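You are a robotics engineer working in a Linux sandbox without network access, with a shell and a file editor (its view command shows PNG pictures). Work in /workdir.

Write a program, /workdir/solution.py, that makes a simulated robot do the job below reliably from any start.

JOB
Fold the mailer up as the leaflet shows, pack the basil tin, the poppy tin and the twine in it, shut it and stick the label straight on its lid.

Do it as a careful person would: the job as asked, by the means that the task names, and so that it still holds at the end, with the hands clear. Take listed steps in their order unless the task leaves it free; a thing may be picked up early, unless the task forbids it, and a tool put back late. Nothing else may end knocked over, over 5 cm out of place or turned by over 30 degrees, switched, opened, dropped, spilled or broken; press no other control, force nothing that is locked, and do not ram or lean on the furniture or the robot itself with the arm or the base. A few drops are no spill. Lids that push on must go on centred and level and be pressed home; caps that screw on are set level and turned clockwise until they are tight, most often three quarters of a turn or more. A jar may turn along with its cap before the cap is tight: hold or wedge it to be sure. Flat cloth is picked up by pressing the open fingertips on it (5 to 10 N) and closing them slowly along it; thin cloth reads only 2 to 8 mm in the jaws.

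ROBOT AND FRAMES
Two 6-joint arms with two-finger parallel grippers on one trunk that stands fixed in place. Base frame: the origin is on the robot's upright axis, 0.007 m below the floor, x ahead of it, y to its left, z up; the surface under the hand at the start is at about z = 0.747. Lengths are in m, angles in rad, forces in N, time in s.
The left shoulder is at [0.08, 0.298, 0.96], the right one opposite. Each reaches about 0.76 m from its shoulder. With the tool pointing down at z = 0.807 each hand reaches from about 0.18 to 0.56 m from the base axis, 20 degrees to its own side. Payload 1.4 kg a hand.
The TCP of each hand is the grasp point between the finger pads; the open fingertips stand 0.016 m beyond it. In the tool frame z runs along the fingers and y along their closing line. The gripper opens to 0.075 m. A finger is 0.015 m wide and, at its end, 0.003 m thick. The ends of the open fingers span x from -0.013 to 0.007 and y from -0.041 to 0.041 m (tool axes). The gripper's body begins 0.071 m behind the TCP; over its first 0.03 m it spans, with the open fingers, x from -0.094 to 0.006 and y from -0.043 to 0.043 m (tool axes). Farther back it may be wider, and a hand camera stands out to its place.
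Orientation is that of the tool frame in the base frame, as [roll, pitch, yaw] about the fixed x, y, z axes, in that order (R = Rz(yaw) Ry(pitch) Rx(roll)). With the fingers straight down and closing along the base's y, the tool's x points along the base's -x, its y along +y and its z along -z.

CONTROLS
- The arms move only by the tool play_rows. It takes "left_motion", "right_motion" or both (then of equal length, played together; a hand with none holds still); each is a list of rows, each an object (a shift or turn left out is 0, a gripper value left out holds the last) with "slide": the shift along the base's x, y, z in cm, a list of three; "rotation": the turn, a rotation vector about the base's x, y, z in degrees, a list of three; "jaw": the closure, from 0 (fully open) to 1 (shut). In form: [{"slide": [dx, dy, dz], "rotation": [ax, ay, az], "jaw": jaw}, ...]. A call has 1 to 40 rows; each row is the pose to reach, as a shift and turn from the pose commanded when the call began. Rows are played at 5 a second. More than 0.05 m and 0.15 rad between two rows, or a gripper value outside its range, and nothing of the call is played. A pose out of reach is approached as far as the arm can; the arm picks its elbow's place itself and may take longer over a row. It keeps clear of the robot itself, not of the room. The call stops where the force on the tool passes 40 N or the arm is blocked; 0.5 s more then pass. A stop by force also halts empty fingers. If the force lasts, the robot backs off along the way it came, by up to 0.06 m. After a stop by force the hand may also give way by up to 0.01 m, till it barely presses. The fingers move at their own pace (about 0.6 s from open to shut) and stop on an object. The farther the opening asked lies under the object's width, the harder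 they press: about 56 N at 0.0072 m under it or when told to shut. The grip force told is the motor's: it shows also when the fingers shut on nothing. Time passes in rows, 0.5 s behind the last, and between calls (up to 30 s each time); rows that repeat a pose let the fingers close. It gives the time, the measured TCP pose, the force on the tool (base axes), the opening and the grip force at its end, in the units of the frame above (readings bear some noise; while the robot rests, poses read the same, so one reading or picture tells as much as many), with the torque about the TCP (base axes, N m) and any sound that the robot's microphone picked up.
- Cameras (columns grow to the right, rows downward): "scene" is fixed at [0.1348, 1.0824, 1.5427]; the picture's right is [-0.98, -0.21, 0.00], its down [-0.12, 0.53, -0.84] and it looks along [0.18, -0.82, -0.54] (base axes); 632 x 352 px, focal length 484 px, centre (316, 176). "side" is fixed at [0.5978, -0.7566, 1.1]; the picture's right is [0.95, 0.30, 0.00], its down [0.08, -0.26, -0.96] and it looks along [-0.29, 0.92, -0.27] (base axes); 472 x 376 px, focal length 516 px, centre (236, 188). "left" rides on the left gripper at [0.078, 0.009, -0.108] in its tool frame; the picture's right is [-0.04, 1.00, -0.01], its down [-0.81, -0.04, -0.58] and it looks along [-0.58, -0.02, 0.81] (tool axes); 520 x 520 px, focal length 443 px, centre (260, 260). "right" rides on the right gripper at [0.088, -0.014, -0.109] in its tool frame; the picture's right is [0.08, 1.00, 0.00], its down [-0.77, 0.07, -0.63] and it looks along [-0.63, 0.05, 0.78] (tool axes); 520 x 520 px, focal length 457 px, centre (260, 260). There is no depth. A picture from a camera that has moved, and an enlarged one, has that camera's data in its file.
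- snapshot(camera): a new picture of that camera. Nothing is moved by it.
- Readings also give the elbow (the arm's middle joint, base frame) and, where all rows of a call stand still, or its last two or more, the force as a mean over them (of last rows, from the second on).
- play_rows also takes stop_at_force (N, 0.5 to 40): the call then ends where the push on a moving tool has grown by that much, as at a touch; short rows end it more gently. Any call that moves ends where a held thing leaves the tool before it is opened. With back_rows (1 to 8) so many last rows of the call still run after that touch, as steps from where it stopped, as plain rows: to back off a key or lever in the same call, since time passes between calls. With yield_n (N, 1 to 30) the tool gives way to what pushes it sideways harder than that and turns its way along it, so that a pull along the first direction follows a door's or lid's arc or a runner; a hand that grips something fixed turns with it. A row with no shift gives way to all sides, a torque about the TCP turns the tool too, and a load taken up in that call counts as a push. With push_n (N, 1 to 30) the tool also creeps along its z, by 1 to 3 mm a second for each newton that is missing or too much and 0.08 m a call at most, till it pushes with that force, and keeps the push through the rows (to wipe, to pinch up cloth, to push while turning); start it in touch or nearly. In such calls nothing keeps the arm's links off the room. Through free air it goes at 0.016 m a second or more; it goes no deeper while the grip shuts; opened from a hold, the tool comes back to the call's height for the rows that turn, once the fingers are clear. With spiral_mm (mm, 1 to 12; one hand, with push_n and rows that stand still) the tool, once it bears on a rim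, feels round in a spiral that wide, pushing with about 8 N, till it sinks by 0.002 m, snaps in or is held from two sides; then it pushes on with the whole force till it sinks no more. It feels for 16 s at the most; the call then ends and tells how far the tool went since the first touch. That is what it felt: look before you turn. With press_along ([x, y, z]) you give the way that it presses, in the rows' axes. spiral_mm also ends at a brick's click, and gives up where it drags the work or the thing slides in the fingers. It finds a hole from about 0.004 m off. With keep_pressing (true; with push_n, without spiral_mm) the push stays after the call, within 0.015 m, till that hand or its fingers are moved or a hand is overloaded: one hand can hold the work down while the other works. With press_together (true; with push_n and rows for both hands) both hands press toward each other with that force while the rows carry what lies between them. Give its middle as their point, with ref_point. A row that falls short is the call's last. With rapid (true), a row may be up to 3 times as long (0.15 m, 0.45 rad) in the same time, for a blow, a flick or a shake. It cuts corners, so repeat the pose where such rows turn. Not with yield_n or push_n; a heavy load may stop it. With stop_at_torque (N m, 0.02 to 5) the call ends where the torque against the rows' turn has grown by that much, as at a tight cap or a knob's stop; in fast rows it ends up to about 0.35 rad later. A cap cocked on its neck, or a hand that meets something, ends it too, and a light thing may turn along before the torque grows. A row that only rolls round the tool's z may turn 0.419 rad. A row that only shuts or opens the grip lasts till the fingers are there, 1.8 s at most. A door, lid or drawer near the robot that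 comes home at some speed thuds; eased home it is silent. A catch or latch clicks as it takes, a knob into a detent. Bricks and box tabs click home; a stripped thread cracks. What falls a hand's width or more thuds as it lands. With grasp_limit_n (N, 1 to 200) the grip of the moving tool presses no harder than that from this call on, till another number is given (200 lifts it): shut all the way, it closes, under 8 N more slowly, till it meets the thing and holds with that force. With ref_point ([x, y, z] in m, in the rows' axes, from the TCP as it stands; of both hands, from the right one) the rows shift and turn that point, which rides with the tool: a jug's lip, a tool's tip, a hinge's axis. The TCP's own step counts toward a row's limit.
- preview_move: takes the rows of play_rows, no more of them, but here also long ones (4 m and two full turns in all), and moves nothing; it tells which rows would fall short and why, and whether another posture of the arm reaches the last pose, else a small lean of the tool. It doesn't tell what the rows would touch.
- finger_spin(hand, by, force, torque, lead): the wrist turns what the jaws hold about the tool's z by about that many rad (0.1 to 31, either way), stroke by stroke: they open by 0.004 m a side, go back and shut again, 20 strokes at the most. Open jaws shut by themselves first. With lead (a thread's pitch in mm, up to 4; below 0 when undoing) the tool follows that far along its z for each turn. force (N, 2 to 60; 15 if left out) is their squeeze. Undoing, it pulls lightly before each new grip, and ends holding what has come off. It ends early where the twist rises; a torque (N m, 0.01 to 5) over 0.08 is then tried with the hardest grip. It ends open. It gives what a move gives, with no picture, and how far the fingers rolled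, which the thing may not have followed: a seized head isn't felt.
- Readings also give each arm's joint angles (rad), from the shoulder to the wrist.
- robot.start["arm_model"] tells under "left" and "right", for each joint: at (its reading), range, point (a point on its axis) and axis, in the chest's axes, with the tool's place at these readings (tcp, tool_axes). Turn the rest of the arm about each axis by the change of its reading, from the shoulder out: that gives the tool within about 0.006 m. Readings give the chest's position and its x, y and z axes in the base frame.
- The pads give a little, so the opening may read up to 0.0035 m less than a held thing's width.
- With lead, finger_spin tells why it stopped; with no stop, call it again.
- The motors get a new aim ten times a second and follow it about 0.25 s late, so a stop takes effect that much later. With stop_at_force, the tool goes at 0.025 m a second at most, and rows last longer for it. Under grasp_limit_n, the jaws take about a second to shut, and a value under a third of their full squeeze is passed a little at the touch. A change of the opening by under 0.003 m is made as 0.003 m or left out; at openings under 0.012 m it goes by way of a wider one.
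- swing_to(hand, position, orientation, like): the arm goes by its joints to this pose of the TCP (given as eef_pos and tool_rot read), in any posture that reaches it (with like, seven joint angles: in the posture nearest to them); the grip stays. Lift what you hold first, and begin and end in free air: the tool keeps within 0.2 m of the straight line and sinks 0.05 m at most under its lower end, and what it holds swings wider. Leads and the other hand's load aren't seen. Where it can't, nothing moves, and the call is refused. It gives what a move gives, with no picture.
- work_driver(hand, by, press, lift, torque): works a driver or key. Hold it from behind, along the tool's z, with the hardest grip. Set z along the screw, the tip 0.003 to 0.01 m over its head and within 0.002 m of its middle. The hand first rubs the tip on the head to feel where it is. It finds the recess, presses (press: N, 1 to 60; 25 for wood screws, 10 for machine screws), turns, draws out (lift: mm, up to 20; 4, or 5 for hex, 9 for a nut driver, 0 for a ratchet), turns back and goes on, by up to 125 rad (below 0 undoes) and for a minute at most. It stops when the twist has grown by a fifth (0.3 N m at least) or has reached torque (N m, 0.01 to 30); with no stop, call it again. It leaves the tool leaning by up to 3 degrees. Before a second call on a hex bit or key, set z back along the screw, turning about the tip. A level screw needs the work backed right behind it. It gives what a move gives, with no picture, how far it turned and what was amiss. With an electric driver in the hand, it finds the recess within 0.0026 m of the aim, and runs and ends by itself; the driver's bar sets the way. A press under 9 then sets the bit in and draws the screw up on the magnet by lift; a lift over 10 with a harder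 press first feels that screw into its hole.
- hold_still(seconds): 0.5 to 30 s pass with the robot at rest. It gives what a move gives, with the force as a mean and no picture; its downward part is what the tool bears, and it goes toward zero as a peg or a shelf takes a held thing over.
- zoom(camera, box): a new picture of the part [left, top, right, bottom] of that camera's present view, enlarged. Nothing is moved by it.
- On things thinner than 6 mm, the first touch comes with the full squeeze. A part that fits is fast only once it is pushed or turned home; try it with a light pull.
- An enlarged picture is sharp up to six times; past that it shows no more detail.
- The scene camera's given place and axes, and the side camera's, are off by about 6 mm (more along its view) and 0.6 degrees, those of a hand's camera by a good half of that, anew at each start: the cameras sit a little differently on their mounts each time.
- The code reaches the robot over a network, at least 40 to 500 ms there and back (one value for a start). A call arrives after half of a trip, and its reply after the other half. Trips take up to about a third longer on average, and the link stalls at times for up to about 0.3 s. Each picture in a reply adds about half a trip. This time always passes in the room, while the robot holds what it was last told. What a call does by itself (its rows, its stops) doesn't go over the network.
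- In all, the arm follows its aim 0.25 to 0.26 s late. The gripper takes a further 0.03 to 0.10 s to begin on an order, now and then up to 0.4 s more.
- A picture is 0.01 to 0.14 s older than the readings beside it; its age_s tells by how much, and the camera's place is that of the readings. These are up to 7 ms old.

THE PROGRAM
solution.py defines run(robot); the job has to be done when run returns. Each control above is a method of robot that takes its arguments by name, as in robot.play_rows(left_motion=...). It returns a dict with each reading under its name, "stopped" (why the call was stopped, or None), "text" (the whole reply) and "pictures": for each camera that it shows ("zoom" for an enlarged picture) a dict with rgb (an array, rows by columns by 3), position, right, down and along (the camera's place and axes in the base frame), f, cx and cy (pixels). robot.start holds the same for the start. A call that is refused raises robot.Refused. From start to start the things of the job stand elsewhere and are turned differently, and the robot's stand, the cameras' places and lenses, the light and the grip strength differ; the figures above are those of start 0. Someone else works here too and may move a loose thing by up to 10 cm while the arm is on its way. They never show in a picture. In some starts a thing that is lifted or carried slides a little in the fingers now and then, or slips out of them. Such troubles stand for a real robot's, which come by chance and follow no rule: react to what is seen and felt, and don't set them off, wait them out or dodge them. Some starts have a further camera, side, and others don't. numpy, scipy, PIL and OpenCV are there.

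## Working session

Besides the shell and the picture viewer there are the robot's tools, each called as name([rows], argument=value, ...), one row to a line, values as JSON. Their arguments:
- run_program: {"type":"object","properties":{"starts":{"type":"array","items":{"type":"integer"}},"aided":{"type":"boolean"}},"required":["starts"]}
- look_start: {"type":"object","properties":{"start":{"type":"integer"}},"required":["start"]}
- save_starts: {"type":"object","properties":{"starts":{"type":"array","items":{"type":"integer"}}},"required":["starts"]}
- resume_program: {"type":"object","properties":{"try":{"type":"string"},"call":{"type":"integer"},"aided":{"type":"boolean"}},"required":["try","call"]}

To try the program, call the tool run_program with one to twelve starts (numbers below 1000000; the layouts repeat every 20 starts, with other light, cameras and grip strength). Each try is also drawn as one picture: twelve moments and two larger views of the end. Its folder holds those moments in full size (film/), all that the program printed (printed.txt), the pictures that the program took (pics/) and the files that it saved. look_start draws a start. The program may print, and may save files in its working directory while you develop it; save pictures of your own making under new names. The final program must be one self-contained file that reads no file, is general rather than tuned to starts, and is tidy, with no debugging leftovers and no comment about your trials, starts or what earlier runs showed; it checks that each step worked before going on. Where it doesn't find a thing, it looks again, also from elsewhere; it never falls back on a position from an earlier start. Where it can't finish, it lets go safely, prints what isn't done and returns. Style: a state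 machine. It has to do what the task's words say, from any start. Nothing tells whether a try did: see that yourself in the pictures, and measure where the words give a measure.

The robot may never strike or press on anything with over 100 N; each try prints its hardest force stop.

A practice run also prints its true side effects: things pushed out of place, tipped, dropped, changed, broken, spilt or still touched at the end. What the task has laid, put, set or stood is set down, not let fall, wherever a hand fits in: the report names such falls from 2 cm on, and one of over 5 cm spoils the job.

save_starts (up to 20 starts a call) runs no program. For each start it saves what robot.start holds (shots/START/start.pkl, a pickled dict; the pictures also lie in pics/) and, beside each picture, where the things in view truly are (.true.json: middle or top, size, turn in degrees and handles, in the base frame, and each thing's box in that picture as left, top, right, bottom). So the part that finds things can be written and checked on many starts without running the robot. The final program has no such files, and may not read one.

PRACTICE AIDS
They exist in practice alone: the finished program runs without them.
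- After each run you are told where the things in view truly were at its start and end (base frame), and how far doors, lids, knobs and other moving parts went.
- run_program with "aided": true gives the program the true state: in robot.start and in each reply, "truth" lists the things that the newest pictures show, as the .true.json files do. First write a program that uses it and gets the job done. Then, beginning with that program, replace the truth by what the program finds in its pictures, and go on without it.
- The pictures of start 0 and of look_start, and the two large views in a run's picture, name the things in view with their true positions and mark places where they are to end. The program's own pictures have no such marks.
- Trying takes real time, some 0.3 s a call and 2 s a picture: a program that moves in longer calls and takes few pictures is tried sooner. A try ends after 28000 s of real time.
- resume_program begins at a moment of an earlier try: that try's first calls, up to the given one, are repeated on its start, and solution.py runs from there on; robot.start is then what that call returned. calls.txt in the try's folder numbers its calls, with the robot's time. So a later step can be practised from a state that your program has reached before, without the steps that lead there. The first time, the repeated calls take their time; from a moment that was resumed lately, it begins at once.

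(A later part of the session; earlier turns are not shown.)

run_program(starts=[100,101,102,106,108,109,110,115,116,117,119,114], aided=true)

```text
start 100: the program ran to its end; ended at 1287 s after 1088 calls; force stops 0; side effects: none; picture: runs/075_start100/film.png
truly, at the start (base frame, m): mailer middle [0.306, 0.013, 0.749], turned -95.0 degrees; basil tin middle [0.525, 0.293, 0.756], turned -100.0 degrees; mailer inside top [0.31, 0.013, 0.75], turned -95.0 degrees; poppy tin middle [0.252, 0.364, 0.756], turned 78.0 degrees; twine middle [0.325, 0.318, 0.757], turned 119.0 degrees; label middle [0.506, -0.265, 0.822], turned -91.0 degrees; mailer front wall middle [0.225, 0.02, 0.749], turned to -0.0 degrees (shut 90.0, open 0.0); mailer right outer wall middle [0.296, -0.117, 0.749], turned to -0.0 degrees (shut 90.0, open 0.0); mailer right front ear middle [0.217, -0.103, 0.749], turned to -0.0 degrees (shut 90.0, open 0.0); mailer left inner wall middle [0.322, 0.205, 0.749], turned to 0.0 degrees (shut 90.0, open 0.0); mailer right wall top middle [0.294, -0.148, 0.749], turned to 0.0 degrees (shut 90.0, open 0.0); mailer left wall top middle [0.319, 0.175, 0.749], turned to 0.0 degrees (shut 90.0, open 0.0); mailer back wall middle [0.388, 0.007, 0.749], turned to -0.0 degrees (shut 90.0, open 0.0); mailer right back ear middle [0.376, -0.116, 0.749], turned to 0.0 degrees (shut 90.0, open 0.0); mailer right inner wall middle [0.291, -0.178, 0.749], turned to 0.0 degrees (shut 90.0, open 0.0); mailer left outer wall middle [0.317, 0.144, 0.749], turned to -0.0 degrees (shut 90.0, open 0.0)
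truly, at the end (base frame, m): mailer middle [0.359, 0.016, 0.749], turned -86.0 degrees; basil tin middle [0.505, 0.336, 0.756], turned -100.0 degrees; mailer inside top [0.363, 0.016, 0.75], turned -86.0 degrees; poppy tin middle [0.252, 0.364, 0.756], turned 78.0 degrees; twine middle [0.403, 0.368, 0.757], turned 119.0 degrees; label middle [0.506, -0.265, 0.822], turned -91.0 degrees; mailer left front ear middle [0.269, 0.133, 0.749], turned to 0.0 degrees (shut 90.0, open 0.0); mailer left wall top middle [0.346, 0.177, 0.749], turned to -0.0 degrees (shut 90.0, open 0.0); mailer left outer wall middle [0.349, 0.147, 0.749], turned to 0.0 degrees (shut 90.0, open 0.0); mailer left inner wall middle [0.344, 0.208, 0.749], turned to 0.0 degrees (shut 90.0, open 0.0); mailer front wall middle [0.278, 0.01, 0.749], turned to 0.1 degrees (shut 90.0, open 0.0); mailer left back ear middle [0.426, 0.145, 0.762], turned to 0.0 degrees (shut 90.0, open 0.0); mailer left lid wing middle [0.495, 0.138, 0.807], turned to 17.2 degrees (shut 90.0, open 0.0); mailer back wall middle [0.437, 0.022, 0.762], turned to 29.7 degrees (shut 90.0, open 0.0); mailer lid middle [0.506, 0.027, 0.802], turned to 0.0 degrees (shut 90.0, open 0.0); mailer right front ear middle [0.289, -0.113, 0.749], turned to 0.0 degrees (shut 90.0, open 0.0)
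truly, parts that move: mailer front wall turns from 90 (shut) to 0 (open) degrees: -0 at the start, -0 to 0.1 on the way, 0.1 at the end; mailer right outer wall turns from 90 (shut) to 0 (open) degrees: -0 at the start, -0 to 0.1 on the way, 0 at the end; mailer right front ear turns from 90 (shut) to 0 (open) degrees: -0 at the start, -0 to -0 on the way, 0 at the end; mailer left inner wall turns from 90 (shut) to 0 (open) degrees: 0 at the start, 0 to 0 on the way, 0 at the end; mailer right wall top turns from 90 (shut) to 0 (open) degrees: 0 at the start, 0 to 0 on the way, -0 at the end; mailer left wall top turns from 90 (shut) to 0 (open) degrees: 0 at the start, 0 to 0 on the way, -0 at the end; mailer back wall turns from 90 (shut) to 0 (open) degrees: -0 at the start, -0 to 76.3 on the way, 29.7 at the end; mailer right back ear turns from 90 (shut) to 0 (open) degrees: 0 at the start, 0 to 0.1 on the way, 0.1 at the end
Trouble in raising the front wall: a move ended early: out of reach
Trouble in raising the front wall: a move ended early: out of reach
Trouble in raising the front wall: a move ended early: out of reach
Trouble in raising the front wall: a move ended early: out of reach
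Trouble in raising the front wall: a move ended early: out of reach
Trouble in raising the front wall: a move ended early: out of reach
Not done: raising the front wall; raising the back wall; folding the right ears in; folding the left ears in; closing the left side; closing the right side; packing the basil tin; packing the poppy tin; packing the twine; folding the lid's right wing in; folding the lid's left wing and its flap in; shutting the lid; sticking the label on; pressing the label down
label at [ 124.8 -291.6   73.2] -5.4
FIND CLEAR2 SQUARE LIFT2 FRONT6

start 101: the program ran to its end; ended at 1852 s after 864 calls; force stops 1, the hardest at 40 N; side effects: none; picture: runs/075_start101/film.png
truly, at the start (base frame, m): mailer middle [0.393, 0.017, 0.745], turned -107.0 degrees; basil tin middle [0.491, 0.324, 0.753], turned 137.0 degrees; mailer inside top [0.397, 0.015, 0.746], turned -107.0 degrees; poppy tin middle [0.601, 0.297, 0.753], turned -107.0 degrees; twine middle [0.254, 0.337, 0.753], turned 67.0 degrees; label middle [0.474, -0.239, 0.818], turned -109.0 degrees; mailer right front ear middle [0.28, -0.078, 0.745], turned to -0.0 degrees (shut 90.0, open 0.0); mailer right outer wall middle [0.354, -0.109, 0.745], turned to -0.0 degrees (shut 90.0, open 0.0); mailer right wall top middle [0.345, -0.138, 0.745], turned to 0.0 degrees (shut 90.0, open 0.0); mailer front wall middle [0.315, 0.041, 0.745], turned to -0.0 degrees (shut 90.0, open 0.0); mailer left front ear middle [0.353, 0.158, 0.745], turned to -0.0 degrees (shut 90.0, open 0.0); mailer right inner wall middle [0.336, -0.167, 0.745], turned to 0.0 degrees (shut 90.0, open 0.0); mailer left inner wall middle [0.45, 0.2, 0.745], turned to 0.0 degrees (shut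 90.0, open 0.0); mailer left wall top middle [0.441, 0.171, 0.745], turned to 0.0 degrees (shut 90.0, open 0.0); mailer right back ear middle [0.433, -0.125, 0.745], turned to 0.0 degrees (shut 90.0, open 0.0); mailer left outer wall middle [0.432, 0.142, 0.745], turned to -0.0 degrees (shut 90.0, open 0.0)
truly, at the end (base frame, m): mailer middle [0.387, 0.002, 0.745], turned -86.0 degrees; basil tin middle [0.401, -0.045, 0.756], turned 123.0 degrees; mailer inside top [0.391, 0.002, 0.746], turned -86.0 degrees; poppy tin middle [0.393, 0.044, 0.756], turned -102.0 degrees; twine middle [0.363, -0.001, 0.756], turned -7.0 degrees; label middle [0.392, -0.018, 0.799], turned -86.0 degrees; mailer left wall top middle [0.38, 0.102, 0.8], turned to 80.3 degrees (shut 90.0, open 0.0); mailer left front ear middle [0.35, 0.099, 0.771], turned to 89.5 degrees (shut 90.0, open 0.0); mailer left outer wall middle [0.38, 0.105, 0.772], turned to 89.6 degrees (shut 90.0, open 0.0); mailer left lid wing middle [0.382, 0.089, 0.778], turned to 103.2 degrees (shut 90.0, open 0.0); mailer left inner wall middle [0.38, 0.098, 0.774], turned to 98.8 degrees (shut 90.0, open 0.0); mailer left back ear middle [0.41, 0.104, 0.77], turned to 89.5 degrees (shut 90.0, open 0.0); mailer front wall middle [0.333, -0.002, 0.772], turned to 89.4 degrees (shut 90.0, open 0.0); mailer lid middle [0.388, 0.002, 0.797], turned to 91.5 degrees (shut 90.0, open 0.0); mailer tuck flap middle [0.336, -0.002, 0.771], turned to 88.0 degrees (shut 90.0, open 0.0); mailer back wall middle [0.441, 0.005, 0.772], turned to 91.0 degrees (shut 90.0, open 0.0)
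truly, parts that move: mailer right front ear turns from 90 (shut) to 0 (open) degrees: -0 at the start, -75.2 to 142.9 on the way, 89.5 at the end; mailer right outer wall turns from 90 (shut) to 0 (open) degrees: -0 at the start, -0 to 90.4 on the way, 89.6 at the end; mailer right wall top turns from 90 (shut) to 0 (open) degrees: 0 at the start, -0.3 to 98.6 on the way, 80.5 at the end; mailer front wall turns from 90 (shut) to 0 (open) degrees: -0 at the start, -0 to 160.2 on the way, 89.4 at the end; mailer left front ear turns from 90 (shut) to 0 (open) degrees: -0 at the start, -75.2 to 150.8 on the way, 89.5 at the end; mailer right inner wall turns from 90 (shut) to 0 (open) degrees: 0 at the start, 0 to 109.5 on the way, 98.6 at the end; mailer left inner wall turns from 90 (shut) to 0 (open) degrees: 0 at the start, 0 to 100.2 on the way, 98.8 at the end; mailer left wall top turns from 90 (shut) to 0 (open) degrees: 0 at the start, -0.1 to 95.8 on the way, 80.3 at the end
Trouble in making room beside the blank: the poppy tin has moved
Trouble in raising the front wall: a move ended early: stopped in row 12 (left hand): the force on the tool passed its limit at 40 N (the readings are from after the stop); the commanded pose is now the measured one
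The label lies 1 mm and 0 degrees from its place.
label at [  3.3 -20.   54.4] -0.1
FIND CLEAR4 SQUARE LIFT2 FRONT3 BACK RIGHT_EARS LEFT_EARS LEFT_SIDE RIGHT_SIDE BASIL POPPY TWINE WING FLAP SHUT LABEL RUB

start 102: the program ran to its end; ended at 1887 s after 878 calls; force stops 0; side effects: none; picture: runs/075_start102/film.png
truly, at the start (base frame, m): mailer middle [0.374, -0.075, 0.751], turned -109.0 degrees; basil tin middle [0.609, 0.255, 0.758], turned -157.0 degrees; mailer inside top [0.378, -0.076, 0.752], turned -109.0 degrees; poppy tin middle [0.466, 0.165, 0.758], turned -39.0 degrees; twine middle [0.56, 0.115, 0.759], turned -62.0 degrees; label middle [0.435, -0.329, 0.824], turned -97.0 degrees; mailer right front ear middle [0.257, -0.165, 0.751], turned to -0.0 degrees (shut 90.0, open 0.0); mailer front wall middle [0.297, -0.048, 0.751], turned to -0.0 degrees (shut 90.0, open 0.0); mailer right outer wall middle [0.33, -0.199, 0.751], turned to -0.0 degrees (shut 90.0, open 0.0); mailer right wall top middle [0.32, -0.228, 0.751], turned to 0.0 degrees (shut 90.0, open 0.0); mailer right inner wall middle [0.31, -0.256, 0.751], turned to 0.0 degrees (shut 90.0, open 0.0); mailer right back ear middle [0.408, -0.218, 0.751], turned to 0.0 degrees (shut 90.0, open 0.0); mailer left front ear middle [0.339, 0.068, 0.751], turned to -0.0 degrees (shut 90.0, open 0.0); mailer back wall middle [0.451, -0.102, 0.751], turned to -0.0 degrees (shut 90.0, open 0.0); mailer left outer wall middle [0.417, 0.048, 0.751], turned to -0.0 degrees (shut 90.0, open 0.0); mailer left wall top middle [0.428, 0.077, 0.751], turned to 0.0 degrees (shut 90.0, open 0.0)
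truly, at the end (base frame, m): mailer middle [0.376, -0.026, 0.751], turned -90.0 degrees; basil tin middle [0.389, -0.07, 0.761], turned -127.0 degrees; mailer inside top [0.38, -0.026, 0.752], turned -90.0 degrees; poppy tin middle [0.387, 0.018, 0.761], turned -53.0 degrees; twine middle [0.353, -0.026, 0.762], turned -60.0 degrees; label middle [0.383, -0.047, 0.806], turned -91.0 degrees; label feeder middle [0.475, -0.334, 0.787], turned -97.0 degrees; mailer right wall top middle [0.376, -0.126, 0.807], turned to 79.5 degrees (shut 90.0, open 0.0); mailer right outer wall middle [0.376, -0.129, 0.779], turned to 89.6 degrees (shut 90.0, open 0.0); mailer right inner wall middle [0.376, -0.122, 0.78], turned to 99.6 degrees (shut 90.0, open 0.0); mailer right lid wing middle [0.376, -0.118, 0.784], turned to 88.9 degrees (shut 90.0, open 0.0); mailer right back ear middle [0.406, -0.126, 0.777], turned to 89.5 degrees (shut 90.0, open 0.0)
truly, parts that move: mailer right front ear turns from 90 (shut) to 0 (open) degrees: -0 at the start, -72.6 to 145.6 on the way, 89.5 at the end; mailer front wall turns from 90 (shut) to 0 (open) degrees: -0 at the start, -0 to 159.5 on the way, 89.4 at the end; mailer right outer wall turns from 90 (shut) to 0 (open) degrees: -0 at the start, -0.1 to 90.5 on the way, 89.6 at the end; mailer right wall top turns from 90 (shut) to 0 (open) degrees: 0 at the start, -0.3 to 98.9 on the way, 79.5 at the end; mailer right inner wall turns from 90 (shut) to 0 (open) degrees: 0 at the start, -0.1 to 111.1 on the way, 99.6 at the end; mailer right back ear turns from 90 (shut) to 0 (open) degrees: 0 at the start, -3.2 to 155.1 on the way, 89.5 at the end; mailer left front ear turns from 90 (shut) to 0 (open) degrees: -0 at the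 start, -72.6 to 147 on the way, 89.5 at the end; mailer back wall turns from 90 (shut) to 0 (open) degrees: -0 at the start, -0 to 91.4 on the way, 91 at the end
Trouble in making room beside the blank: the poppy tin has moved
Trouble in raising the front wall: a move ended early: out of reach
The label lies 6 mm and 0 degrees from its place.
label at [  7.  -21.2  54.9] -1.0
FIND CLEAR4 SQUARE LIFT2 FRONT2 BACK RIGHT_EARS LEFT_EARS LEFT_SIDE2 RIGHT_SIDE2 BASIL POPPY TWINE WING FLAP SHUT LABEL RUB

start 106: the program ran to its end; ended at 1135 s after 481 calls; force stops 0; side effects: none; picture: runs/075_start106/film.png
truly, at the start (base frame, m): mailer middle [0.388, 0.162, 0.747], turned -86.0 degrees; basil tin middle [0.44, 0.577, 0.754], turned -178.0 degrees; mailer inside top [0.392, 0.162, 0.748], turned -86.0 degrees; poppy tin middle [0.52, 0.435, 0.754], turned 171.0 degrees; twine middle [0.451, 0.35, 0.755], turned -159.0 degrees; label middle [0.636, -0.093, 0.82], turned -84.0 degrees; mailer right front ear middle [0.316, 0.033, 0.747], turned to -0.0 degrees (shut 90.0, open 0.0); mailer right outer wall middle [0.397, 0.031, 0.747], turned to -0.0 degrees (shut 90.0, open 0.0); mailer right wall top middle [0.399, 0.0, 0.747], turned to 0.0 degrees (shut 90.0, open 0.0); mailer front wall middle [0.307, 0.157, 0.747], turned to -0.0 degrees (shut 90.0, open 0.0); mailer right inner wall middle [0.401, -0.03, 0.747], turned to 0.0 degrees (shut 90.0, open 0.0); mailer right back ear middle [0.476, 0.044, 0.747], turned to 0.0 degrees (shut 90.0, open 0.0); mailer back wall middle [0.47, 0.167, 0.747], turned to -0.0 degrees (shut 90.0, open 0.0); mailer left front ear middle [0.3, 0.28, 0.747], turned to -0.0 degrees (shut 90.0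, open 0.0); mailer right lid wing middle [0.558, 0.061, 0.747], turned to 0.0 degrees (shut 90.0, open 0.0); mailer left outer wall middle [0.38, 0.293, 0.747], turned to -0.0 degrees (shut 90.0, open 0.0)
truly, at the end (base frame, m): mailer middle [0.399, 0.0, 0.747], turned -91.0 degrees; basil tin middle [0.44, 0.577, 0.754], turned -178.0 degrees; mailer inside top [0.403, 0.0, 0.748], turned -91.0 degrees; poppy tin middle [0.52, 0.435, 0.754], turned 171.0 degrees; twine middle [0.383, 0.417, 0.755], turned 124.0 degrees; label middle [0.636, -0.093, 0.82], turned -84.0 degrees; mailer right lid wing middle [0.451, -0.114, 0.855], turned to 0.1 degrees (shut 90.0, open 0.0); mailer left lid wing middle [0.452, 0.11, 0.855], turned to 14.0 degrees (shut 90.0, open 0.0); mailer right wall top middle [0.397, -0.1, 0.802], turned to 81.5 degrees (shut 90.0, open 0.0); mailer left wall top middle [0.402, 0.1, 0.802], turned to 80.7 degrees (shut 90.0, open 0.0); mailer right front ear middle [0.366, -0.1, 0.773], turned to 89.5 degrees (shut 90.0, open 0.0); mailer left front ear middle [0.371, 0.101, 0.773], turned to 89.5 degrees (shut 90.0, open 0.0); mailer right outer wall middle [0.397, -0.104, 0.774], turned to 89.5 degrees (shut 90.0, open 0.0); mailer right inner wall middle [0.397, -0.097, 0.776], turned to 97.7 degrees (shut 90.0, open 0.0); mailer tuck flap middle [0.455, -0.002, 0.93], turned to 0.2 degrees (shut 90.0, open 0.0); mailer left outer wall middle [0.402, 0.103, 0.774], turned to 89.6 degrees (shut 90.0, open 0.0)
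truly, parts that move: mailer right front ear turns from 90 (shut) to 0 (open) degrees: -0 at the start, -76.9 to 143.6 on the way, 89.5 at the end; mailer right outer wall turns from 90 (shut) to 0 (open) degrees: -0 at the start, -0 to 90.5 on the way, 89.5 at the end; mailer right wall top turns from 90 (shut) to 0 (open) degrees: 0 at the start, -0.3 to 99.2 on the way, 81.5 at the end; mailer front wall turns from 90 (shut) to 0 (open) degrees: -0 at the start, -0 to 160.6 on the way, 89.5 at the end; mailer right inner wall turns from 90 (shut) to 0 (open) degrees: 0 at the start, 0 to 103.1 on the way, 97.7 at the end; mailer right back ear turns from 90 (shut) to 0 (open) degrees: 0 at the start, -3.6 to 153.7 on the way, 89.5 at the end; mailer back wall turns from 90 (shut) to 0 (open) degrees: -0 at the start, -0 to 89.9 on the way, 89.9 at the end; mailer left front ear turns from 90 (shut) to 0 (open) degrees: -0 at the start, -76.9 to 151.9 on the way, 89.5 at the end
FIND CLEAR SQUARE LIFT2 FRONT BACK RIGHT_EARS LEFT_EARS LEFT_SIDE RIGHT_SIDE4

start 108: the program ran to its end; ended at 1558 s after 695 calls; force stops 0; side effects: none; picture: runs/075_start108/film.png
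truly, at the start (base frame, m): mailer middle [0.33, 0.018, 0.738], turned -101.0 degrees; basil tin middle [0.263, 0.258, 0.745], turned 45.0 degrees; mailer inside top [0.334, 0.017, 0.74], turned -101.0 degrees; poppy tin middle [0.381, 0.295, 0.745], turned -13.0 degrees; twine middle [0.615, 0.238, 0.747], turned 51.0 degrees; label middle [0.423, -0.281, 0.812], turned -112.0 degrees; mailer right outer wall middle [0.305, -0.111, 0.738], turned to -0.0 degrees (shut 90.0, open 0.0); mailer left inner wall middle [0.366, 0.206, 0.738], turned to 0.0 degrees (shut 90.0, open 0.0); mailer left wall top middle [0.361, 0.176, 0.738], turned to 0.0 degrees (shut 90.0, open 0.0); mailer right wall top middle [0.299, -0.141, 0.738], turned to 0.0 degrees (shut 90.0, open 0.0); mailer left outer wall middle [0.355, 0.146, 0.738], turned to -0.0 degrees (shut 90.0, open 0.0); mailer right back ear middle [0.385, -0.119, 0.738], turned to 0.0 degrees (shut 90.0, open 0.0); mailer left front ear middle [0.275, 0.154, 0.738], turned to -0.0 degrees (shut 90.0, open 0.0); mailer right inner wall middle [0.293, -0.171, 0.738], turned to 0.0 degrees (shut 90.0, open 0.0); mailer right front ear middle [0.227, -0.088, 0.738], turned to -0.0 degrees (shut 90.0, open 0.0); mailer back wall middle [0.41, 0.002, 0.738], turned to -0.0 degrees (shut 90.0, open 0.0)
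truly, at the end (base frame, m): mailer middle [0.384, 0.009, 0.738], turned -88.0 degrees; basil tin middle [0.391, -0.039, 0.748], turned 106.0 degrees; mailer inside top [0.388, 0.009, 0.74], turned -88.0 degrees; poppy tin middle [0.393, 0.055, 0.748], turned -11.0 degrees; twine middle [0.361, 0.007, 0.75], turned 50.0 degrees; label middle [0.39, -0.014, 0.793], turned -88.0 degrees; label feeder middle [0.461, -0.296, 0.774], turned -112.0 degrees; mailer right wall top middle [0.388, -0.092, 0.794], turned to 81.7 degrees (shut 90.0, open 0.0); mailer right front ear middle [0.357, -0.093, 0.765], turned to 89.5 degrees (shut 90.0, open 0.0); mailer right outer wall middle [0.388, -0.095, 0.766], turned to 89.5 degrees (shut 90.0, open 0.0); mailer right inner wall middle [0.388, -0.088, 0.767], turned to 97.5 degrees (shut 90.0, open 0.0); mailer right lid wing middle [0.388, -0.084, 0.771], turned to 88.9 degrees (shut 90.0, open 0.0); mailer right back ear middle [0.418, -0.09, 0.764], turned to 89.5 degrees (shut 90.0, open 0.0)
truly, parts that move: mailer right outer wall turns from 90 (shut) to 0 (open) degrees: -0 at the start, -0 to 90.5 on the way, 89.5 at the end; mailer left inner wall turns from 90 (shut) to 0 (open) degrees: 0 at the start, 0 to 100.6 on the way, 98.8 at the end; mailer left wall top turns from 90 (shut) to 0 (open) degrees: 0 at the start, -0.1 to 98 on the way, 80.4 at the end; mailer right wall top turns from 90 (shut) to 0 (open) degrees: 0 at the start, -0.3 to 98.5 on the way, 81.7 at the end; mailer left outer wall turns from 90 (shut) to 0 (open) degrees: -0 at the start, -0.1 to 91.8 on the way, 89.6 at the end; mailer right back ear turns from 90 (shut) to 0 (open) degrees: 0 at the start, -3.2 to 156.2 on the way, 89.5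 at the end; mailer left front ear turns from 90 (shut) to 0 (open) degrees: -0 at the start, -76.7 to 148.2 on the way, 89.5 at the end; mailer right inner wall turns from 90 (shut) to 0 (open) degrees: 0 at the start, 0 to 99 on the way, 97.5 at the end
The label lies 7 mm and 1 degrees from its place.
label at [  5.2 -22.8  54.7] -0.3
FIND CLEAR3 SQUARE LIFT2 FRONT BACK RIGHT_EARS LEFT_EARS LEFT_SIDE RIGHT_SIDE BASIL POPPY TWINE WING FLAP SHUT LABEL RUB

start 109: the program ran to its end; ended at 1560 s after 748 calls; force stops 0; side effects: none; picture: runs/075_start109/film.png
truly, at the start (base frame, m): mailer middle [0.257, 0.149, 0.744], turned -94.0 degrees; basil tin middle [0.422, 0.43, 0.751], turned -14.0 degrees; mailer inside top [0.261, 0.149, 0.745], turned -94.0 degrees; poppy tin middle [0.454, 0.338, 0.751], turned 88.0 degrees; twine middle [0.303, 0.493, 0.752], turned -102.0 degrees; label middle [0.492, -0.186, 0.817], turned -101.0 degrees; mailer right outer wall middle [0.247, 0.018, 0.744], turned to -0.0 degrees (shut 90.0, open 0.0); mailer left inner wall middle [0.27, 0.341, 0.744], turned to 0.0 degrees (shut 90.0, open 0.0); mailer right wall top middle [0.245, -0.013, 0.744], turned to 0.0 degrees (shut 90.0, open 0.0); mailer left wall top middle [0.268, 0.31, 0.744], turned to 0.0 degrees (shut 90.0, open 0.0); mailer right back ear middle [0.328, 0.02, 0.744], turned to 0.0 degrees (shut 90.0, open 0.0); mailer right inner wall middle [0.243, -0.043, 0.744], turned to 0.0 degrees (shut 90.0, open 0.0); mailer left outer wall middle [0.266, 0.28, 0.744], turned to -0.0 degrees (shut 90.0, open 0.0); mailer left front ear middle [0.185, 0.278, 0.744], turned to -0.0 degrees (shut 90.0, open 0.0); mailer right front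 ear middle [0.168, 0.031, 0.744], turned to -0.0 degrees (shut 90.0, open 0.0); mailer back wall middle [0.338, 0.143, 0.744], turned to -0.0 degrees (shut 90.0, open 0.0)
truly, at the end (base frame, m): mailer middle [0.297, 0.057, 0.744], turned -72.0 degrees; basil tin middle [0.324, 0.016, 0.754], turned -13.0 degrees; mailer inside top [0.301, 0.059, 0.745], turned -72.0 degrees; poppy tin middle [0.307, 0.108, 0.754], turned 88.0 degrees; twine middle [0.277, 0.05, 0.755], turned -88.0 degrees; label middle [0.492, -0.186, 0.817], turned -101.0 degrees; mailer left lid wing middle [0.289, 0.147, 0.845], turned to 103.0 degrees (shut 90.0, open 0.0); mailer right lid wing middle [0.345, -0.025, 0.845], turned to 86.7 degrees (shut 90.0, open 0.0); mailer left wall top middle [0.265, 0.152, 0.799], turned to 80.7 degrees (shut 90.0, open 0.0); mailer right wall top middle [0.329, -0.038, 0.799], turned to 80.7 degrees (shut 90.0, open 0.0); mailer tuck flap middle [0.299, 0.058, 0.903], turned to 68.6 degrees (shut 90.0, open 0.0); mailer left front ear middle [0.236, 0.143, 0.77], turned to 89.5 degrees (shut 90.0, open 0.0); mailer right front ear middle [0.3, -0.047, 0.77], turned to 89.5 degrees (shut 90.0, open 0.0); mailer left outer wall middle [0.264, 0.155, 0.771], turned to 89.6 degrees (shut 90.0, open 0.0); mailer left inner wall middle [0.267, 0.149, 0.773], turned to 98.4 degrees (shut 90.0, open 0.0); mailer right outer wall middle [0.33, -0.041, 0.771], turned to 89.6 degrees (shut 90.0, open 0.0)
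truly, parts that move: mailer right outer wall turns from 90 (shut) to 0 (open) degrees: -0 at the start, -0.1 to 90.5 on the way, 89.6 at the end; mailer left inner wall turns from 90 (shut) to 0 (open) degrees: 0 at the start, 0 to 100 on the way, 98.4 at the end; mailer right wall top turns from 90 (shut) to 0 (open) degrees: 0 at the start, -0.3 to 98.9 on the way, 80.7 at the end; mailer left wall top turns from 90 (shut) to 0 (open) degrees: 0 at the start, -0.1 to 96.9 on the way, 80.7 at the end; mailer right back ear turns from 90 (shut) to 0 (open) degrees: 0 at the start, -3.6 to 155.8 on the way, 89.5 at the end; mailer right inner wall turns from 90 (shut) to 0 (open) degrees: 0 at the start, 0 to 108.8 on the way, 98.5 at the end; mailer left outer wall turns from 90 (shut) to 0 (open) degrees: -0 at the start, -0.1 to 92.1 on the way, 89.6 at the end; mailer left front ear turns from 90 (shut) to 0 (open) degrees: -0 at the start, -76.5 to 152.9 on the way, 89.5 at the end
FIND CLEAR2 SQUARE LIFT3 FRONT2 BACK RIGHT_EARS LEFT_EARS LEFT_SIDE RIGHT_SIDE BASIL POPPY TWINE WING FLAP SHUT3

start 110: the program ran to its end; ended at 1701 s after 801 calls; force stops 0; side effects: none; picture: runs/075_start110/film.png
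truly, at the start (base frame, m): mailer middle [0.388, 0.016, 0.733], turned -75.0 degrees; basil tin middle [0.21, 0.276, 0.741], turned -141.0 degrees; mailer inside top [0.392, 0.017, 0.735], turned -75.0 degrees; poppy tin middle [0.58, 0.314, 0.741], turned -111.0 degrees; twine middle [0.401, 0.288, 0.742], turned 75.0 degrees; label middle [0.481, -0.292, 0.807], turned -66.0 degrees; mailer left inner wall middle [0.337, 0.201, 0.733], turned to 0.0 degrees (shut 90.0, open 0.0); mailer left wall top middle [0.345, 0.172, 0.733], turned to 0.0 degrees (shut 90.0, open 0.0); mailer left outer wall middle [0.353, 0.142, 0.733], turned to -0.0 degrees (shut 90.0, open 0.0); mailer left back ear middle [0.433, 0.156, 0.733], turned to 0.0 degrees (shut 90.0, open 0.0); mailer left front ear middle [0.278, 0.113, 0.733], turned to -0.0 degrees (shut 90.0, open 0.0); mailer front wall middle [0.31, -0.006, 0.733], turned to -0.0 degrees (shut 90.0, open 0.0); mailer left lid wing middle [0.515, 0.166, 0.733], turned to 0.0 degrees (shut 90.0, open 0.0); mailer right front ear middle [0.343, -0.125, 0.733], turned to -0.0 degrees (shut 90.0, open 0.0); mailer back wall middle [0.467, 0.037, 0.733], turned to -0.0 degrees (shut 90.0, open 0.0); mailer right outer wall middle [0.423, -0.111, 0.733], turned to -0.0 degrees (shut 90.0, open 0.0)
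truly, at the end (base frame, m): mailer middle [0.383, -0.014, 0.733], turned -86.0 degrees; mailer inside top [0.387, -0.014, 0.735], turned -86.0 degrees; poppy tin middle [0.392, 0.03, 0.744], turned -122.0 degrees; twine middle [0.359, -0.017, 0.745], turned 78.0 degrees; label middle [0.39, -0.036, 0.788], turned -87.0 degrees; mailer left wall top middle [0.376, 0.086, 0.789], turned to 81.3 degrees (shut 90.0, open 0.0); mailer left front ear middle [0.346, 0.084, 0.76], turned to 89.5 degrees (shut 90.0, open 0.0); mailer left outer wall middle [0.376, 0.089, 0.761], turned to 89.6 degrees (shut 90.0, open 0.0); mailer left inner wall middle [0.377, 0.082, 0.762], turned to 97.8 degrees (shut 90.0, open 0.0); mailer left lid wing middle [0.378, 0.073, 0.766], turned to 103.2 degrees (shut 90.0, open 0.0); mailer left back ear middle [0.406, 0.088, 0.759], turned to 89.5 degrees (shut 90.0, open 0.0)
truly, parts that move: mailer left inner wall turns from 90 (shut) to 0 (open) degrees: 0 at the start, 0 to 105.3 on the way, 97.8 at the end; mailer left wall top turns from 90 (shut) to 0 (open) degrees: 0 at the start, -0.1 to 98.1 on the way, 81.3 at the end; mailer left outer wall turns from 90 (shut) to 0 (open) degrees: -0 at the start, -0.3 to 90.5 on the way, 89.6 at the end; mailer left back ear turns from 90 (shut) to 0 (open) degrees: 0 at the start, -3 to 157 on the way, 89.5 at the end; mailer left front ear turns from 90 (shut) to 0 (open) degrees: -0 at the start, -77.5 to 148.3 on the way, 89.5 at the end; mailer front wall turns from 90 (shut) to 0 (open) degrees: -0 at the start, -0 to 160.8 on the way, 89.4 at the end; mailer left lid wing turns from 90 (shut) to 0 (open) degrees: 0 at the start, 0 to 172 on the way, 103.2 at the end; mailer right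 front ear turns from 90 (shut) to 0 (open) degrees: -0 at the start, -77.5 to 142.8 on the way, 89.5 at the end
The label lies 3 mm and 1 degrees from its place.
label at [  5.5 -22.4  54.7] -0.8
FIND CLEAR3 SQUARE LIFT2 FRONT2 BACK RIGHT_EARS LEFT_EARS LEFT_SIDE RIGHT_SIDE BASIL POPPY TWINE WING FLAP SHUT LABEL RUB

start 115: the program did not end by itself; ended at 1190 s after 572 calls; force stops 0; side effects: none; picture: runs/075_start115/film.png
truly, at the start (base frame, m): mailer middle [0.3, 0.015, 0.736], turned -69.0 degrees; basil tin middle [0.363, 0.41, 0.743], turned 96.0 degrees; mailer inside top [0.303, 0.016, 0.738], turned -69.0 degrees; poppy tin middle [0.622, 0.294, 0.743], turned -142.0 degrees; twine middle [0.519, 0.22, 0.745], turned -155.0 degrees; label middle [0.516, -0.175, 0.81], turned -102.0 degrees; mailer right outer wall middle [0.346, -0.108, 0.736], turned to -0.0 degrees (shut 90.0, open 0.0); mailer right wall top middle [0.357, -0.137, 0.736], turned to 0.0 degrees (shut 90.0, open 0.0); mailer right front ear middle [0.268, -0.129, 0.736], turned to -0.0 degrees (shut 90.0, open 0.0); mailer right back ear middle [0.418, -0.073, 0.736], turned to 0.0 degrees (shut 90.0, open 0.0); mailer right inner wall middle [0.368, -0.165, 0.736], turned to 0.0 degrees (shut 90.0, open 0.0); mailer front wall middle [0.224, -0.014, 0.736], turned to -0.0 degrees (shut 90.0, open 0.0); mailer back wall middle [0.376, 0.043, 0.736], turned to -0.0 degrees (shut 90.0, open 0.0); mailer left back ear middle [0.331, 0.158, 0.736], turned to 0.0 degrees (shut 90.0, open 0.0); mailer left lid wing middle [0.412, 0.177, 0.736], turned to 0.0 degrees (shut 90.0, open 0.0); mailer left inner wall middle [0.232, 0.194, 0.736], turned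 to 0.0 degrees (shut 90.0, open 0.0)
truly, at the end (base frame, m): mailer middle [0.386, 0.016, 0.736], turned -88.0 degrees; basil tin middle [0.396, -0.03, 0.746], turned 128.0 degrees; mailer inside top [0.39, 0.016, 0.738], turned -88.0 degrees; poppy tin middle [0.344, 0.478, 0.743], turned -141.0 degrees; twine middle [0.448, 0.446, 0.745], turned 175.0 degrees; label middle [0.516, -0.175, 0.81], turned -102.0 degrees; mailer left lid wing middle [0.432, 0.129, 0.844], turned to 17.0 degrees (shut 90.0, open 0.0); mailer left wall top middle [0.383, 0.116, 0.791], turned to 88.6 degrees (shut 90.0, open 0.0); mailer left front ear middle [0.352, 0.115, 0.762], turned to 89.5 degrees (shut 90.0, open 0.0); mailer left outer wall middle [0.383, 0.12, 0.764], turned to 89.5 degrees (shut 90.0, open 0.0); mailer left inner wall middle [0.383, 0.113, 0.764], turned to 90.6 degrees (shut 90.0, open 0.0); mailer tuck flap middle [0.441, 0.018, 0.92], turned to 0.3 degrees (shut 90.0, open 0.0); mailer left back ear middle [0.414, 0.117, 0.763], turned to 89.5 degrees (shut 90.0, open 0.0); mailer lid middle [0.441, 0.018, 0.844], turned to 0.3 degrees (shut 90.0, open 0.0); mailer front wall middle [0.331, 0.015, 0.763], turned to 89.4 degrees (shut 90.0, open 0.0); mailer back wall middle [0.44, 0.018, 0.764], turned to 89.3 degrees (shut 90.0, open 0.0)
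truly, parts that move: mailer right outer wall turns from 90 (shut) to 0 (open) degrees: -0 at the start, -0 to 90.5 on the way, 89.6 at the end; mailer right wall top turns from 90 (shut) to 0 (open) degrees: 0 at the start, -0.2 to 98.9 on the way, 80.4 at the end; mailer right front ear turns from 90 (shut) to 0 (open) degrees: -0 at the start, -76.3 to 147.9 on the way, 89.5 at the end; mailer right back ear turns from 90 (shut) to 0 (open) degrees: 0 at the start, -3.5 to 154.4 on the way, 89.5 at the end; mailer right inner wall turns from 90 (shut) to 0 (open) degrees: 0 at the start, 0 to 101.4 on the way, 98.7 at the end; mailer front wall turns from 90 (shut) to 0 (open) degrees: -0 at the start, -0 to 160.5 on the way, 89.4 at the end; mailer back wall turns from 90 (shut) to 0 (open) degrees: -0 at the start, -0 to 89.3 on the way, 89.3 at the end; mailer left back ear turns from 90 (shut) to 0 (open) degrees: 0 at the start, -3.4 to 156.5 on the way, 89.5 at the end
Trouble in packing the basil tin: not to be seen: basil tin

start 116: the program did not end by itself; ended at 1517 s after 718 calls; force stops 0; side effects: post mailer lid is still touched; post mailer flap is still touched; picture: runs/075_start116/film.png
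truly, at the start (base frame, m): mailer middle [0.346, 0.18, 0.742], turned -94.0 degrees; basil tin middle [0.514, 0.418, 0.749], turned -172.0 degrees; mailer inside top [0.35, 0.18, 0.743], turned -94.0 degrees; poppy tin middle [0.342, 0.429, 0.749], turned -162.0 degrees; twine middle [0.35, 0.486, 0.751], turned -178.0 degrees; label middle [0.477, -0.143, 0.816], turned -106.0 degrees; mailer right front ear middle [0.257, 0.063, 0.742], turned to -0.0 degrees (shut 90.0, open 0.0); mailer right wall top middle [0.334, 0.019, 0.742], turned to 0.0 degrees (shut 90.0, open 0.0); mailer right inner wall middle [0.332, -0.011, 0.742], turned to 0.0 degrees (shut 90.0, open 0.0); mailer right outer wall middle [0.336, 0.05, 0.742], turned to -0.0 degrees (shut 90.0, open 0.0); mailer right back ear middle [0.417, 0.051, 0.742], turned to 0.0 degrees (shut 90.0, open 0.0); mailer front wall middle [0.265, 0.186, 0.742], turned to -0.0 degrees (shut 90.0, open 0.0); mailer left front ear middle [0.275, 0.309, 0.742], turned to -0.0 degrees (shut 90.0, open 0.0); mailer left outer wall middle [0.355, 0.311, 0.742], turned to -0.0 degrees (shut 90.0, open 0.0); mailer left wall top middle [0.358, 0.342, 0.742], turned to 0.0 degrees (shut 90.0, open 0.0); mailer back wall middle [0.427, 0.174, 0.742], turned to -0.0 degrees (shut 90.0, open 0.0)
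truly, at the end (base frame, m): mailer middle [0.386, 0.108, 0.742], turned -90.0 degrees; basil tin middle [0.397, 0.063, 0.752], turned 158.0 degrees; mailer inside top [0.39, 0.108, 0.743], turned -90.0 degrees; poppy tin middle [0.397, 0.15, 0.752], turned 124.0 degrees; twine middle [0.364, 0.108, 0.754], turned -180.0 degrees; label middle [0.477, -0.143, 0.816], turned -106.0 degrees; mailer tuck flap middle [0.442, 0.109, 0.926], turned to 0.0 degrees (shut 90.0, open 0.0); mailer lid middle [0.441, 0.109, 0.849], turned to -0.2 degrees (shut 90.0, open 0.0); mailer left lid wing middle [0.436, 0.22, 0.85], turned to 13.7 degrees (shut 90.0, open 0.0); mailer right lid wing middle [0.441, -0.003, 0.85], turned to 0.1 degrees (shut 90.0, open 0.0); mailer left wall top middle [0.386, 0.209, 0.798], turned to 81.9 degrees (shut 90.0, open 0.0); mailer right wall top middle [0.386, 0.008, 0.797], turned to 85.3 degrees (shut 90.0, open 0.0); mailer back wall middle [0.44, 0.109, 0.77], turned to 89.7 degrees (shut 90.0, open 0.0); mailer right back ear middle [0.417, 0.008, 0.768], turned to 89.5 degrees (shut 90.0, open 0.0); label feeder middle [0.516, -0.154, 0.778], turned -106.0 degrees; mailer left back ear middle [0.416, 0.209, 0.768], turned to 89.5 degrees (shut 90.0, open 0.0)
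truly, parts that move: mailer right front ear turns from 90 (shut) to 0 (open) degrees: -0 at the start, -72.7 to 144.9 on the way, 89.5 at the end; mailer right wall top turns from 90 (shut) to 0 (open) degrees: 0 at the start, -0.4 to 99 on the way, 85.3 at the end; mailer right inner wall turns from 90 (shut) to 0 (open) degrees: 0 at the start, -0.2 to 108.2 on the way, 93.9 at the end; mailer right outer wall turns from 90 (shut) to 0 (open) degrees: -0 at the start, -0.3 to 90.4 on the way, 89.5 at the end; mailer right back ear turns from 90 (shut) to 0 (open) degrees: 0 at the start, -5.2 to 152.7 on the way, 89.5 at the end; mailer front wall turns from 90 (shut) to 0 (open) degrees: -0 at the start, -0 to 159.5 on the way, 89.4 at the end; mailer left front ear turns from 90 (shut) to 0 (open) degrees: -0 at the start, -72.7 to 154.8 on the way, 89.5 at the end; mailer left outer wall turns from 90 (shut) to 0 (open) degrees: -0 at the start, -0.2 to 90.9 on the way, 89.5 at the end
Trouble in making room beside the blank: the twine can't be moved aside (15)
Trouble in making room beside the blank: the twine can't be moved aside (15)
Trouble in making room beside the blank: the twine can't be moved aside (15)

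start 117: the program ran to its end; ended at 1173 s after 544 calls; force stops 0; side effects: none; picture: runs/075_start117/film.png
truly, at the start (base frame, m): mailer middle [0.401, -0.01, 0.748], turned -109.0 degrees; basil tin middle [0.497, 0.281, 0.756], turned -75.0 degrees; mailer inside top [0.405, -0.011, 0.749], turned -109.0 degrees; poppy tin middle [0.445, 0.327, 0.756], turned -100.0 degrees; twine middle [0.657, 0.223, 0.757], turned 59.0 degrees; label middle [0.535, -0.274, 0.821], turned -63.0 degrees; mailer right front ear middle [0.284, -0.1, 0.748], turned to -0.0 degrees (shut 90.0, open 0.0); mailer right outer wall middle [0.358, -0.133, 0.748], turned to -0.0 degrees (shut 90.0, open 0.0); mailer right wall top middle [0.347, -0.162, 0.748], turned to 0.0 degrees (shut 90.0, open 0.0); mailer right inner wall middle [0.337, -0.191, 0.748], turned to 0.0 degrees (shut 90.0, open 0.0); mailer front wall middle [0.324, 0.017, 0.748], turned to -0.0 degrees (shut 90.0, open 0.0); mailer right back ear middle [0.436, -0.153, 0.748], turned to 0.0 degrees (shut 90.0, open 0.0); mailer back wall middle [0.478, -0.037, 0.748], turned to -0.0 degrees (shut 90.0, open 0.0); mailer right lid wing middle [0.517, -0.169, 0.748], turned to 0.0 degrees (shut 90.0, open 0.0); mailer lid middle [0.553, -0.063, 0.748], turned to -0.0 degrees (shut 90.0, open 0.0); mailer left front ear middle [0.366, 0.133, 0.748], turned to -0.0 degrees (shut 90.0, open 0.0)
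truly, at the end (base frame, m): mailer middle [0.388, -0.009, 0.748], turned -92.0 degrees; basil tin middle [0.554, 0.344, 0.756], turned 45.0 degrees; mailer inside top [0.392, -0.009, 0.749], turned -92.0 degrees; poppy tin middle [0.45, 0.341, 0.756], turned -100.0 degrees; twine middle [0.343, 0.37, 0.757], turned 58.0 degrees; label middle [0.535, -0.274, 0.821], turned -63.0 degrees; mailer left inner wall middle [0.393, 0.138, 0.789], turned to 49.8 degrees (shut 90.0, open 0.0); mailer left lid wing middle [0.471, 0.099, 0.853], turned to 14.4 degrees (shut 90.0, open 0.0); mailer right lid wing middle [0.468, -0.124, 0.852], turned to 0.1 degrees (shut 90.0, open 0.0); mailer left front ear middle [0.361, 0.095, 0.774], turned to 81.0 degrees (shut 90.0, open 0.0); mailer right front ear middle [0.354, -0.113, 0.774], turned to 78.3 degrees (shut 90.0, open 0.0); mailer left wall top middle [0.394, 0.149, 0.762], turned to 56.4 degrees (shut 90.0, open 0.0); mailer right back ear middle [0.423, -0.114, 0.779], turned to 80.8 degrees (shut 90.0, open 0.0); mailer left back ear middle [0.431, 0.092, 0.779], turned to 83.7 degrees (shut 90.0, open 0.0); mailer left outer wall middle [0.393, 0.121, 0.753], turned to 11.5 degrees (shut 90.0, open 0.0); mailer right wall top middle [0.382, -0.171, 0.748], turned to 0.2 degrees (shut 90.0, open 0.0)
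truly, parts that move: mailer right front ear turns from 90 (shut) to 0 (open) degrees: -0 at the start, -77.2 to 147.7 on the way, 78.3 at the end; mailer right outer wall turns from 90 (shut) to 0 (open) degrees: -0 at the start, -0.1 to 2.7 on the way, -0 at the end; mailer right wall top turns from 90 (shut) to 0 (open) degrees: 0 at the start, -0.3 to 2.5 on the way, 0.2 at the end; mailer right inner wall turns from 90 (shut) to 0 (open) degrees: 0 at the start, 0 to 2.7 on the way, 0 at the end; mailer front wall turns from 90 (shut) to 0 (open) degrees: -0 at the start, -0 to 160.7 on the way, 90.2 at the end; mailer right back ear turns from 90 (shut) to 0 (open) degrees: 0 at the start, -2.8 to 151 on the way, 80.8 at the end; mailer back wall turns from 90 (shut) to 0 (open) degrees: -0 at the start, -0 to 90.5 on the way, 90.5 at the end; mailer right lid wing turns from 90 (shut) to 0 (open) degrees: 0 at the start, 0 to 0.1 on the way, 0.1 at the end
FIND CLEAR3 SQUARE LIFT2 FRONT BACK RIGHT_EARS LEFT_EARS LEFT_SIDE4

start 119: the program did not end by itself; ended at 1408 s after 666 calls; force stops 0; side effects: post basil on the floor; picture: runs/075_start119/film.png
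truly, at the start (base frame, m): mailer middle [0.303, -0.035, 0.744], turned -81.0 degrees; basil tin middle [0.541, 0.153, 0.751], turned -123.0 degrees; mailer inside top [0.307, -0.035, 0.746], turned -81.0 degrees; poppy tin middle [0.426, 0.274, 0.751], turned -94.0 degrees; twine middle [0.466, 0.162, 0.753], turned 57.0 degrees; label middle [0.311, -0.448, 0.818], turned -65.0 degrees; mailer right outer wall middle [0.323, -0.165, 0.744], turned to -0.0 degrees (shut 90.0, open 0.0); mailer right wall top middle [0.327, -0.196, 0.744], turned to 0.0 degrees (shut 90.0, open 0.0); mailer right front ear middle [0.242, -0.17, 0.744], turned to -0.0 degrees (shut 90.0, open 0.0); mailer right back ear middle [0.401, -0.146, 0.744], turned to 0.0 degrees (shut 90.0, open 0.0); mailer right inner wall middle [0.332, -0.225, 0.744], turned to 0.0 degrees (shut 90.0, open 0.0); mailer front wall middle [0.223, -0.048, 0.744], turned to -0.0 degrees (shut 90.0, open 0.0); mailer back wall middle [0.384, -0.023, 0.744], turned to -0.0 degrees (shut 90.0, open 0.0); mailer right lid wing middle [0.48, -0.122, 0.744], turned to 0.0 degrees (shut 90.0, open 0.0); mailer lid middle [0.463, -0.011, 0.744], turned to -0.0 degrees (shut 90.0, open 0.0); mailer left outer wall middle [0.284, 0.094, 0.744], turned to -0.0 degrees (shut 90.0, open 0.0)
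truly, at the end (base frame, m): mailer middle [0.389, -0.018, 0.744], turned -90.0 degrees; basil tin middle [0.078, 1.082, 0.026], turned 44.0 degrees; mailer inside top [0.393, -0.018, 0.746], turned -90.0 degrees; poppy tin middle [0.525, 0.336, 0.751], turned -94.0 degrees; twine middle [0.489, 0.424, 0.753], turned -2.0 degrees; label middle [0.311, -0.448, 0.818], turned -65.0 degrees; label feeder middle [0.348, -0.432, 0.78], turned -65.0 degrees; mailer left lid wing middle [0.439, 0.093, 0.853], turned to 15.1 degrees (shut 90.0, open 0.0); mailer left wall top middle [0.389, 0.082, 0.8], turned to 80.4 degrees (shut 90.0, open 0.0); mailer left outer wall middle [0.389, 0.086, 0.772], turned to 89.6 degrees (shut 90.0, open 0.0); mailer left front ear middle [0.358, 0.082, 0.771], turned to 89.5 degrees (shut 90.0, open 0.0); mailer left inner wall middle [0.389, 0.078, 0.773], turned to 98.8 degrees (shut 90.0, open 0.0); mailer left back ear middle [0.42, 0.082, 0.771], turned to 89.5 degrees (shut 90.0, open 0.0); mailer tuck flap middle [0.445, -0.018, 0.928], turned to 0.4 degrees (shut 90.0, open 0.0); mailer lid middle [0.445, -0.018, 0.852], turned to 0.3 degrees (shut 90.0, open 0.0); mailer front wall middle [0.335, -0.018, 0.771], turned to 89.4 degrees (shut 90.0, open 0.0)
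truly, parts that move: mailer right outer wall turns from 90 (shut) to 0 (open) degrees: -0 at the start, -0 to 90.5 on the way, 89.6 at the end; mailer right wall top turns from 90 (shut) to 0 (open) degrees: 0 at the start, -0.3 to 99.3 on the way, 79.9 at the end; mailer right front ear turns from 90 (shut) to 0 (open) degrees: -0 at the start, -76.5 to 148.8 on the way, 89.5 at the end; mailer right back ear turns from 90 (shut) to 0 (open) degrees: 0 at the start, -3.3 to 152.7 on the way, 89.5 at the end; mailer right inner wall turns from 90 (shut) to 0 (open) degrees: 0 at the start, 0 to 110.3 on the way, 99.2 at the end; mailer front wall turns from 90 (shut) to 0 (open) degrees: -0 at the start, -0 to 160.6 on the way, 89.4 at the end; mailer back wall turns from 90 (shut) to 0 (open) degrees: -0 at the start, -0 to 89.2 on the way, 89.2 at the end; mailer right lid wing turns from 90 (shut) to 0 (open) degrees: 0 at the start, 0 to 0.1 on the way, 0.1 at the end
Trouble in packing the basil tin: a move ended early: stopped in row 40 (left hand): the held thing left the tool; the commanded pose is now the measured one
Trouble in packing the basil tin: not to be seen: basil tin
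Trouble in packing the basil tin: not to be seen: basil tin
Trouble in packing the basil tin: not to be seen: basil tin

start 114: the program ran to its end; ended at 1722 s after 827 calls; force stops 0; side effects: none; picture: runs/075_start114/film.png
truly, at the start (base frame, m): mailer middle [0.384, 0.048, 0.733], turned -81.0 degrees; basil tin middle [0.427, 0.345, 0.74], turned -116.0 degrees; mailer inside top [0.388, 0.049, 0.734], turned -81.0 degrees; poppy tin middle [0.471, 0.236, 0.74], turned 139.0 degrees; twine middle [0.628, 0.292, 0.741], turned 84.0 degrees; label middle [0.534, -0.232, 0.806], turned -71.0 degrees; mailer left inner wall middle [0.354, 0.238, 0.733], turned to 0.0 degrees (shut 90.0, open 0.0); mailer left wall top middle [0.358, 0.208, 0.733], turned to 0.0 degrees (shut 90.0, open 0.0); mailer left front ear middle [0.285, 0.158, 0.733], turned to -0.0 degrees (shut 90.0, open 0.0); mailer left outer wall middle [0.363, 0.177, 0.733], turned to -0.0 degrees (shut 90.0, open 0.0); mailer left back ear middle [0.444, 0.183, 0.733], turned to 0.0 degrees (shut 90.0, open 0.0); mailer front wall middle [0.303, 0.035, 0.733], turned to 0.0 degrees (shut 90.0, open 0.0); mailer left lid wing middle [0.526, 0.184, 0.733], turned to 0.0 degrees (shut 90.0, open 0.0); mailer back wall middle [0.464, 0.061, 0.733], turned to -0.0 degrees (shut 90.0, open 0.0); label feeder middle [0.572, -0.219, 0.769], turned -71.0 degrees; mailer lid middle [0.543, 0.073, 0.733], turned to -0.0 degrees (shut 90.0, open 0.0)
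truly, at the end (base frame, m): mailer middle [0.406, -0.004, 0.733], turned -92.0 degrees; basil tin middle [0.425, -0.053, 0.743], turned -138.0 degrees; mailer inside top [0.41, -0.004, 0.734], turned -92.0 degrees; poppy tin middle [0.423, 0.038, 0.743], turned 46.0 degrees; twine middle [0.383, -0.004, 0.744], turned 83.0 degrees; label middle [0.411, -0.024, 0.788], turned -92.0 degrees; mailer left front ear middle [0.332, 0.11, 0.756], turned to -58.8 degrees (shut 90.0, open 0.0); mailer left wall top middle [0.409, 0.096, 0.789], turned to 80.3 degrees (shut 90.0, open 0.0); mailer left outer wall middle [0.409, 0.099, 0.761], turned to 89.6 degrees (shut 90.0, open 0.0); mailer left inner wall middle [0.409, 0.092, 0.762], turned to 98.9 degrees (shut 90.0, open 0.0); mailer left lid wing middle [0.409, 0.084, 0.766], turned to 101.8 degrees (shut 90.0, open 0.0); mailer left back ear middle [0.439, 0.095, 0.759], turned to 89.5 degrees (shut 90.0, open 0.0)
truly, parts that move: mailer left inner wall turns from 90 (shut) to 0 (open) degrees: 0 at the start, -0.2 to 110.5 on the way, 98.9 at the end; mailer left wall top turns from 90 (shut) to 0 (open) degrees: 0 at the start, -0.4 to 99.3 on the way, 80.3 at the end; mailer left front ear turns from 90 (shut) to 0 (open) degrees: -0 at the start, -78.1 to -0 on the way, -58.8 at the end; mailer left outer wall turns from 90 (shut) to 0 (open) degrees: -0 at the start, -0.2 to 95 on the way, 89.6 at the end; mailer left back ear turns from 90 (shut) to 0 (open) degrees: 0 at the start, -8.1 to 157.4 on the way, 89.5 at the end; mailer front wall turns from 90 (shut) to 0 (open) degrees: 0 at the start, 0 to 161 on the way, 82.8 at the end; mailer left lid wing turns from 90 (shut) to 0 (open) degrees: 0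 at the start, 0 to 172 on the way, 101.8 at the end; mailer back wall turns from 90 (shut) to 0 (open) degrees: -0 at the start, -0 to 102.3 on the way, 91.1 at the end
The label lies 3 mm and 1 degrees from its place.
label at [  5.5 -19.6  54.9] -0.3
FIND CLEAR3 SQUARE LIFT2 FRONT BACK2 RIGHT_EARS LEFT_EARS LEFT_SIDE3 RIGHT_SIDE BASIL POPPY TWINE WING FLAP SHUT LABEL RUB
```

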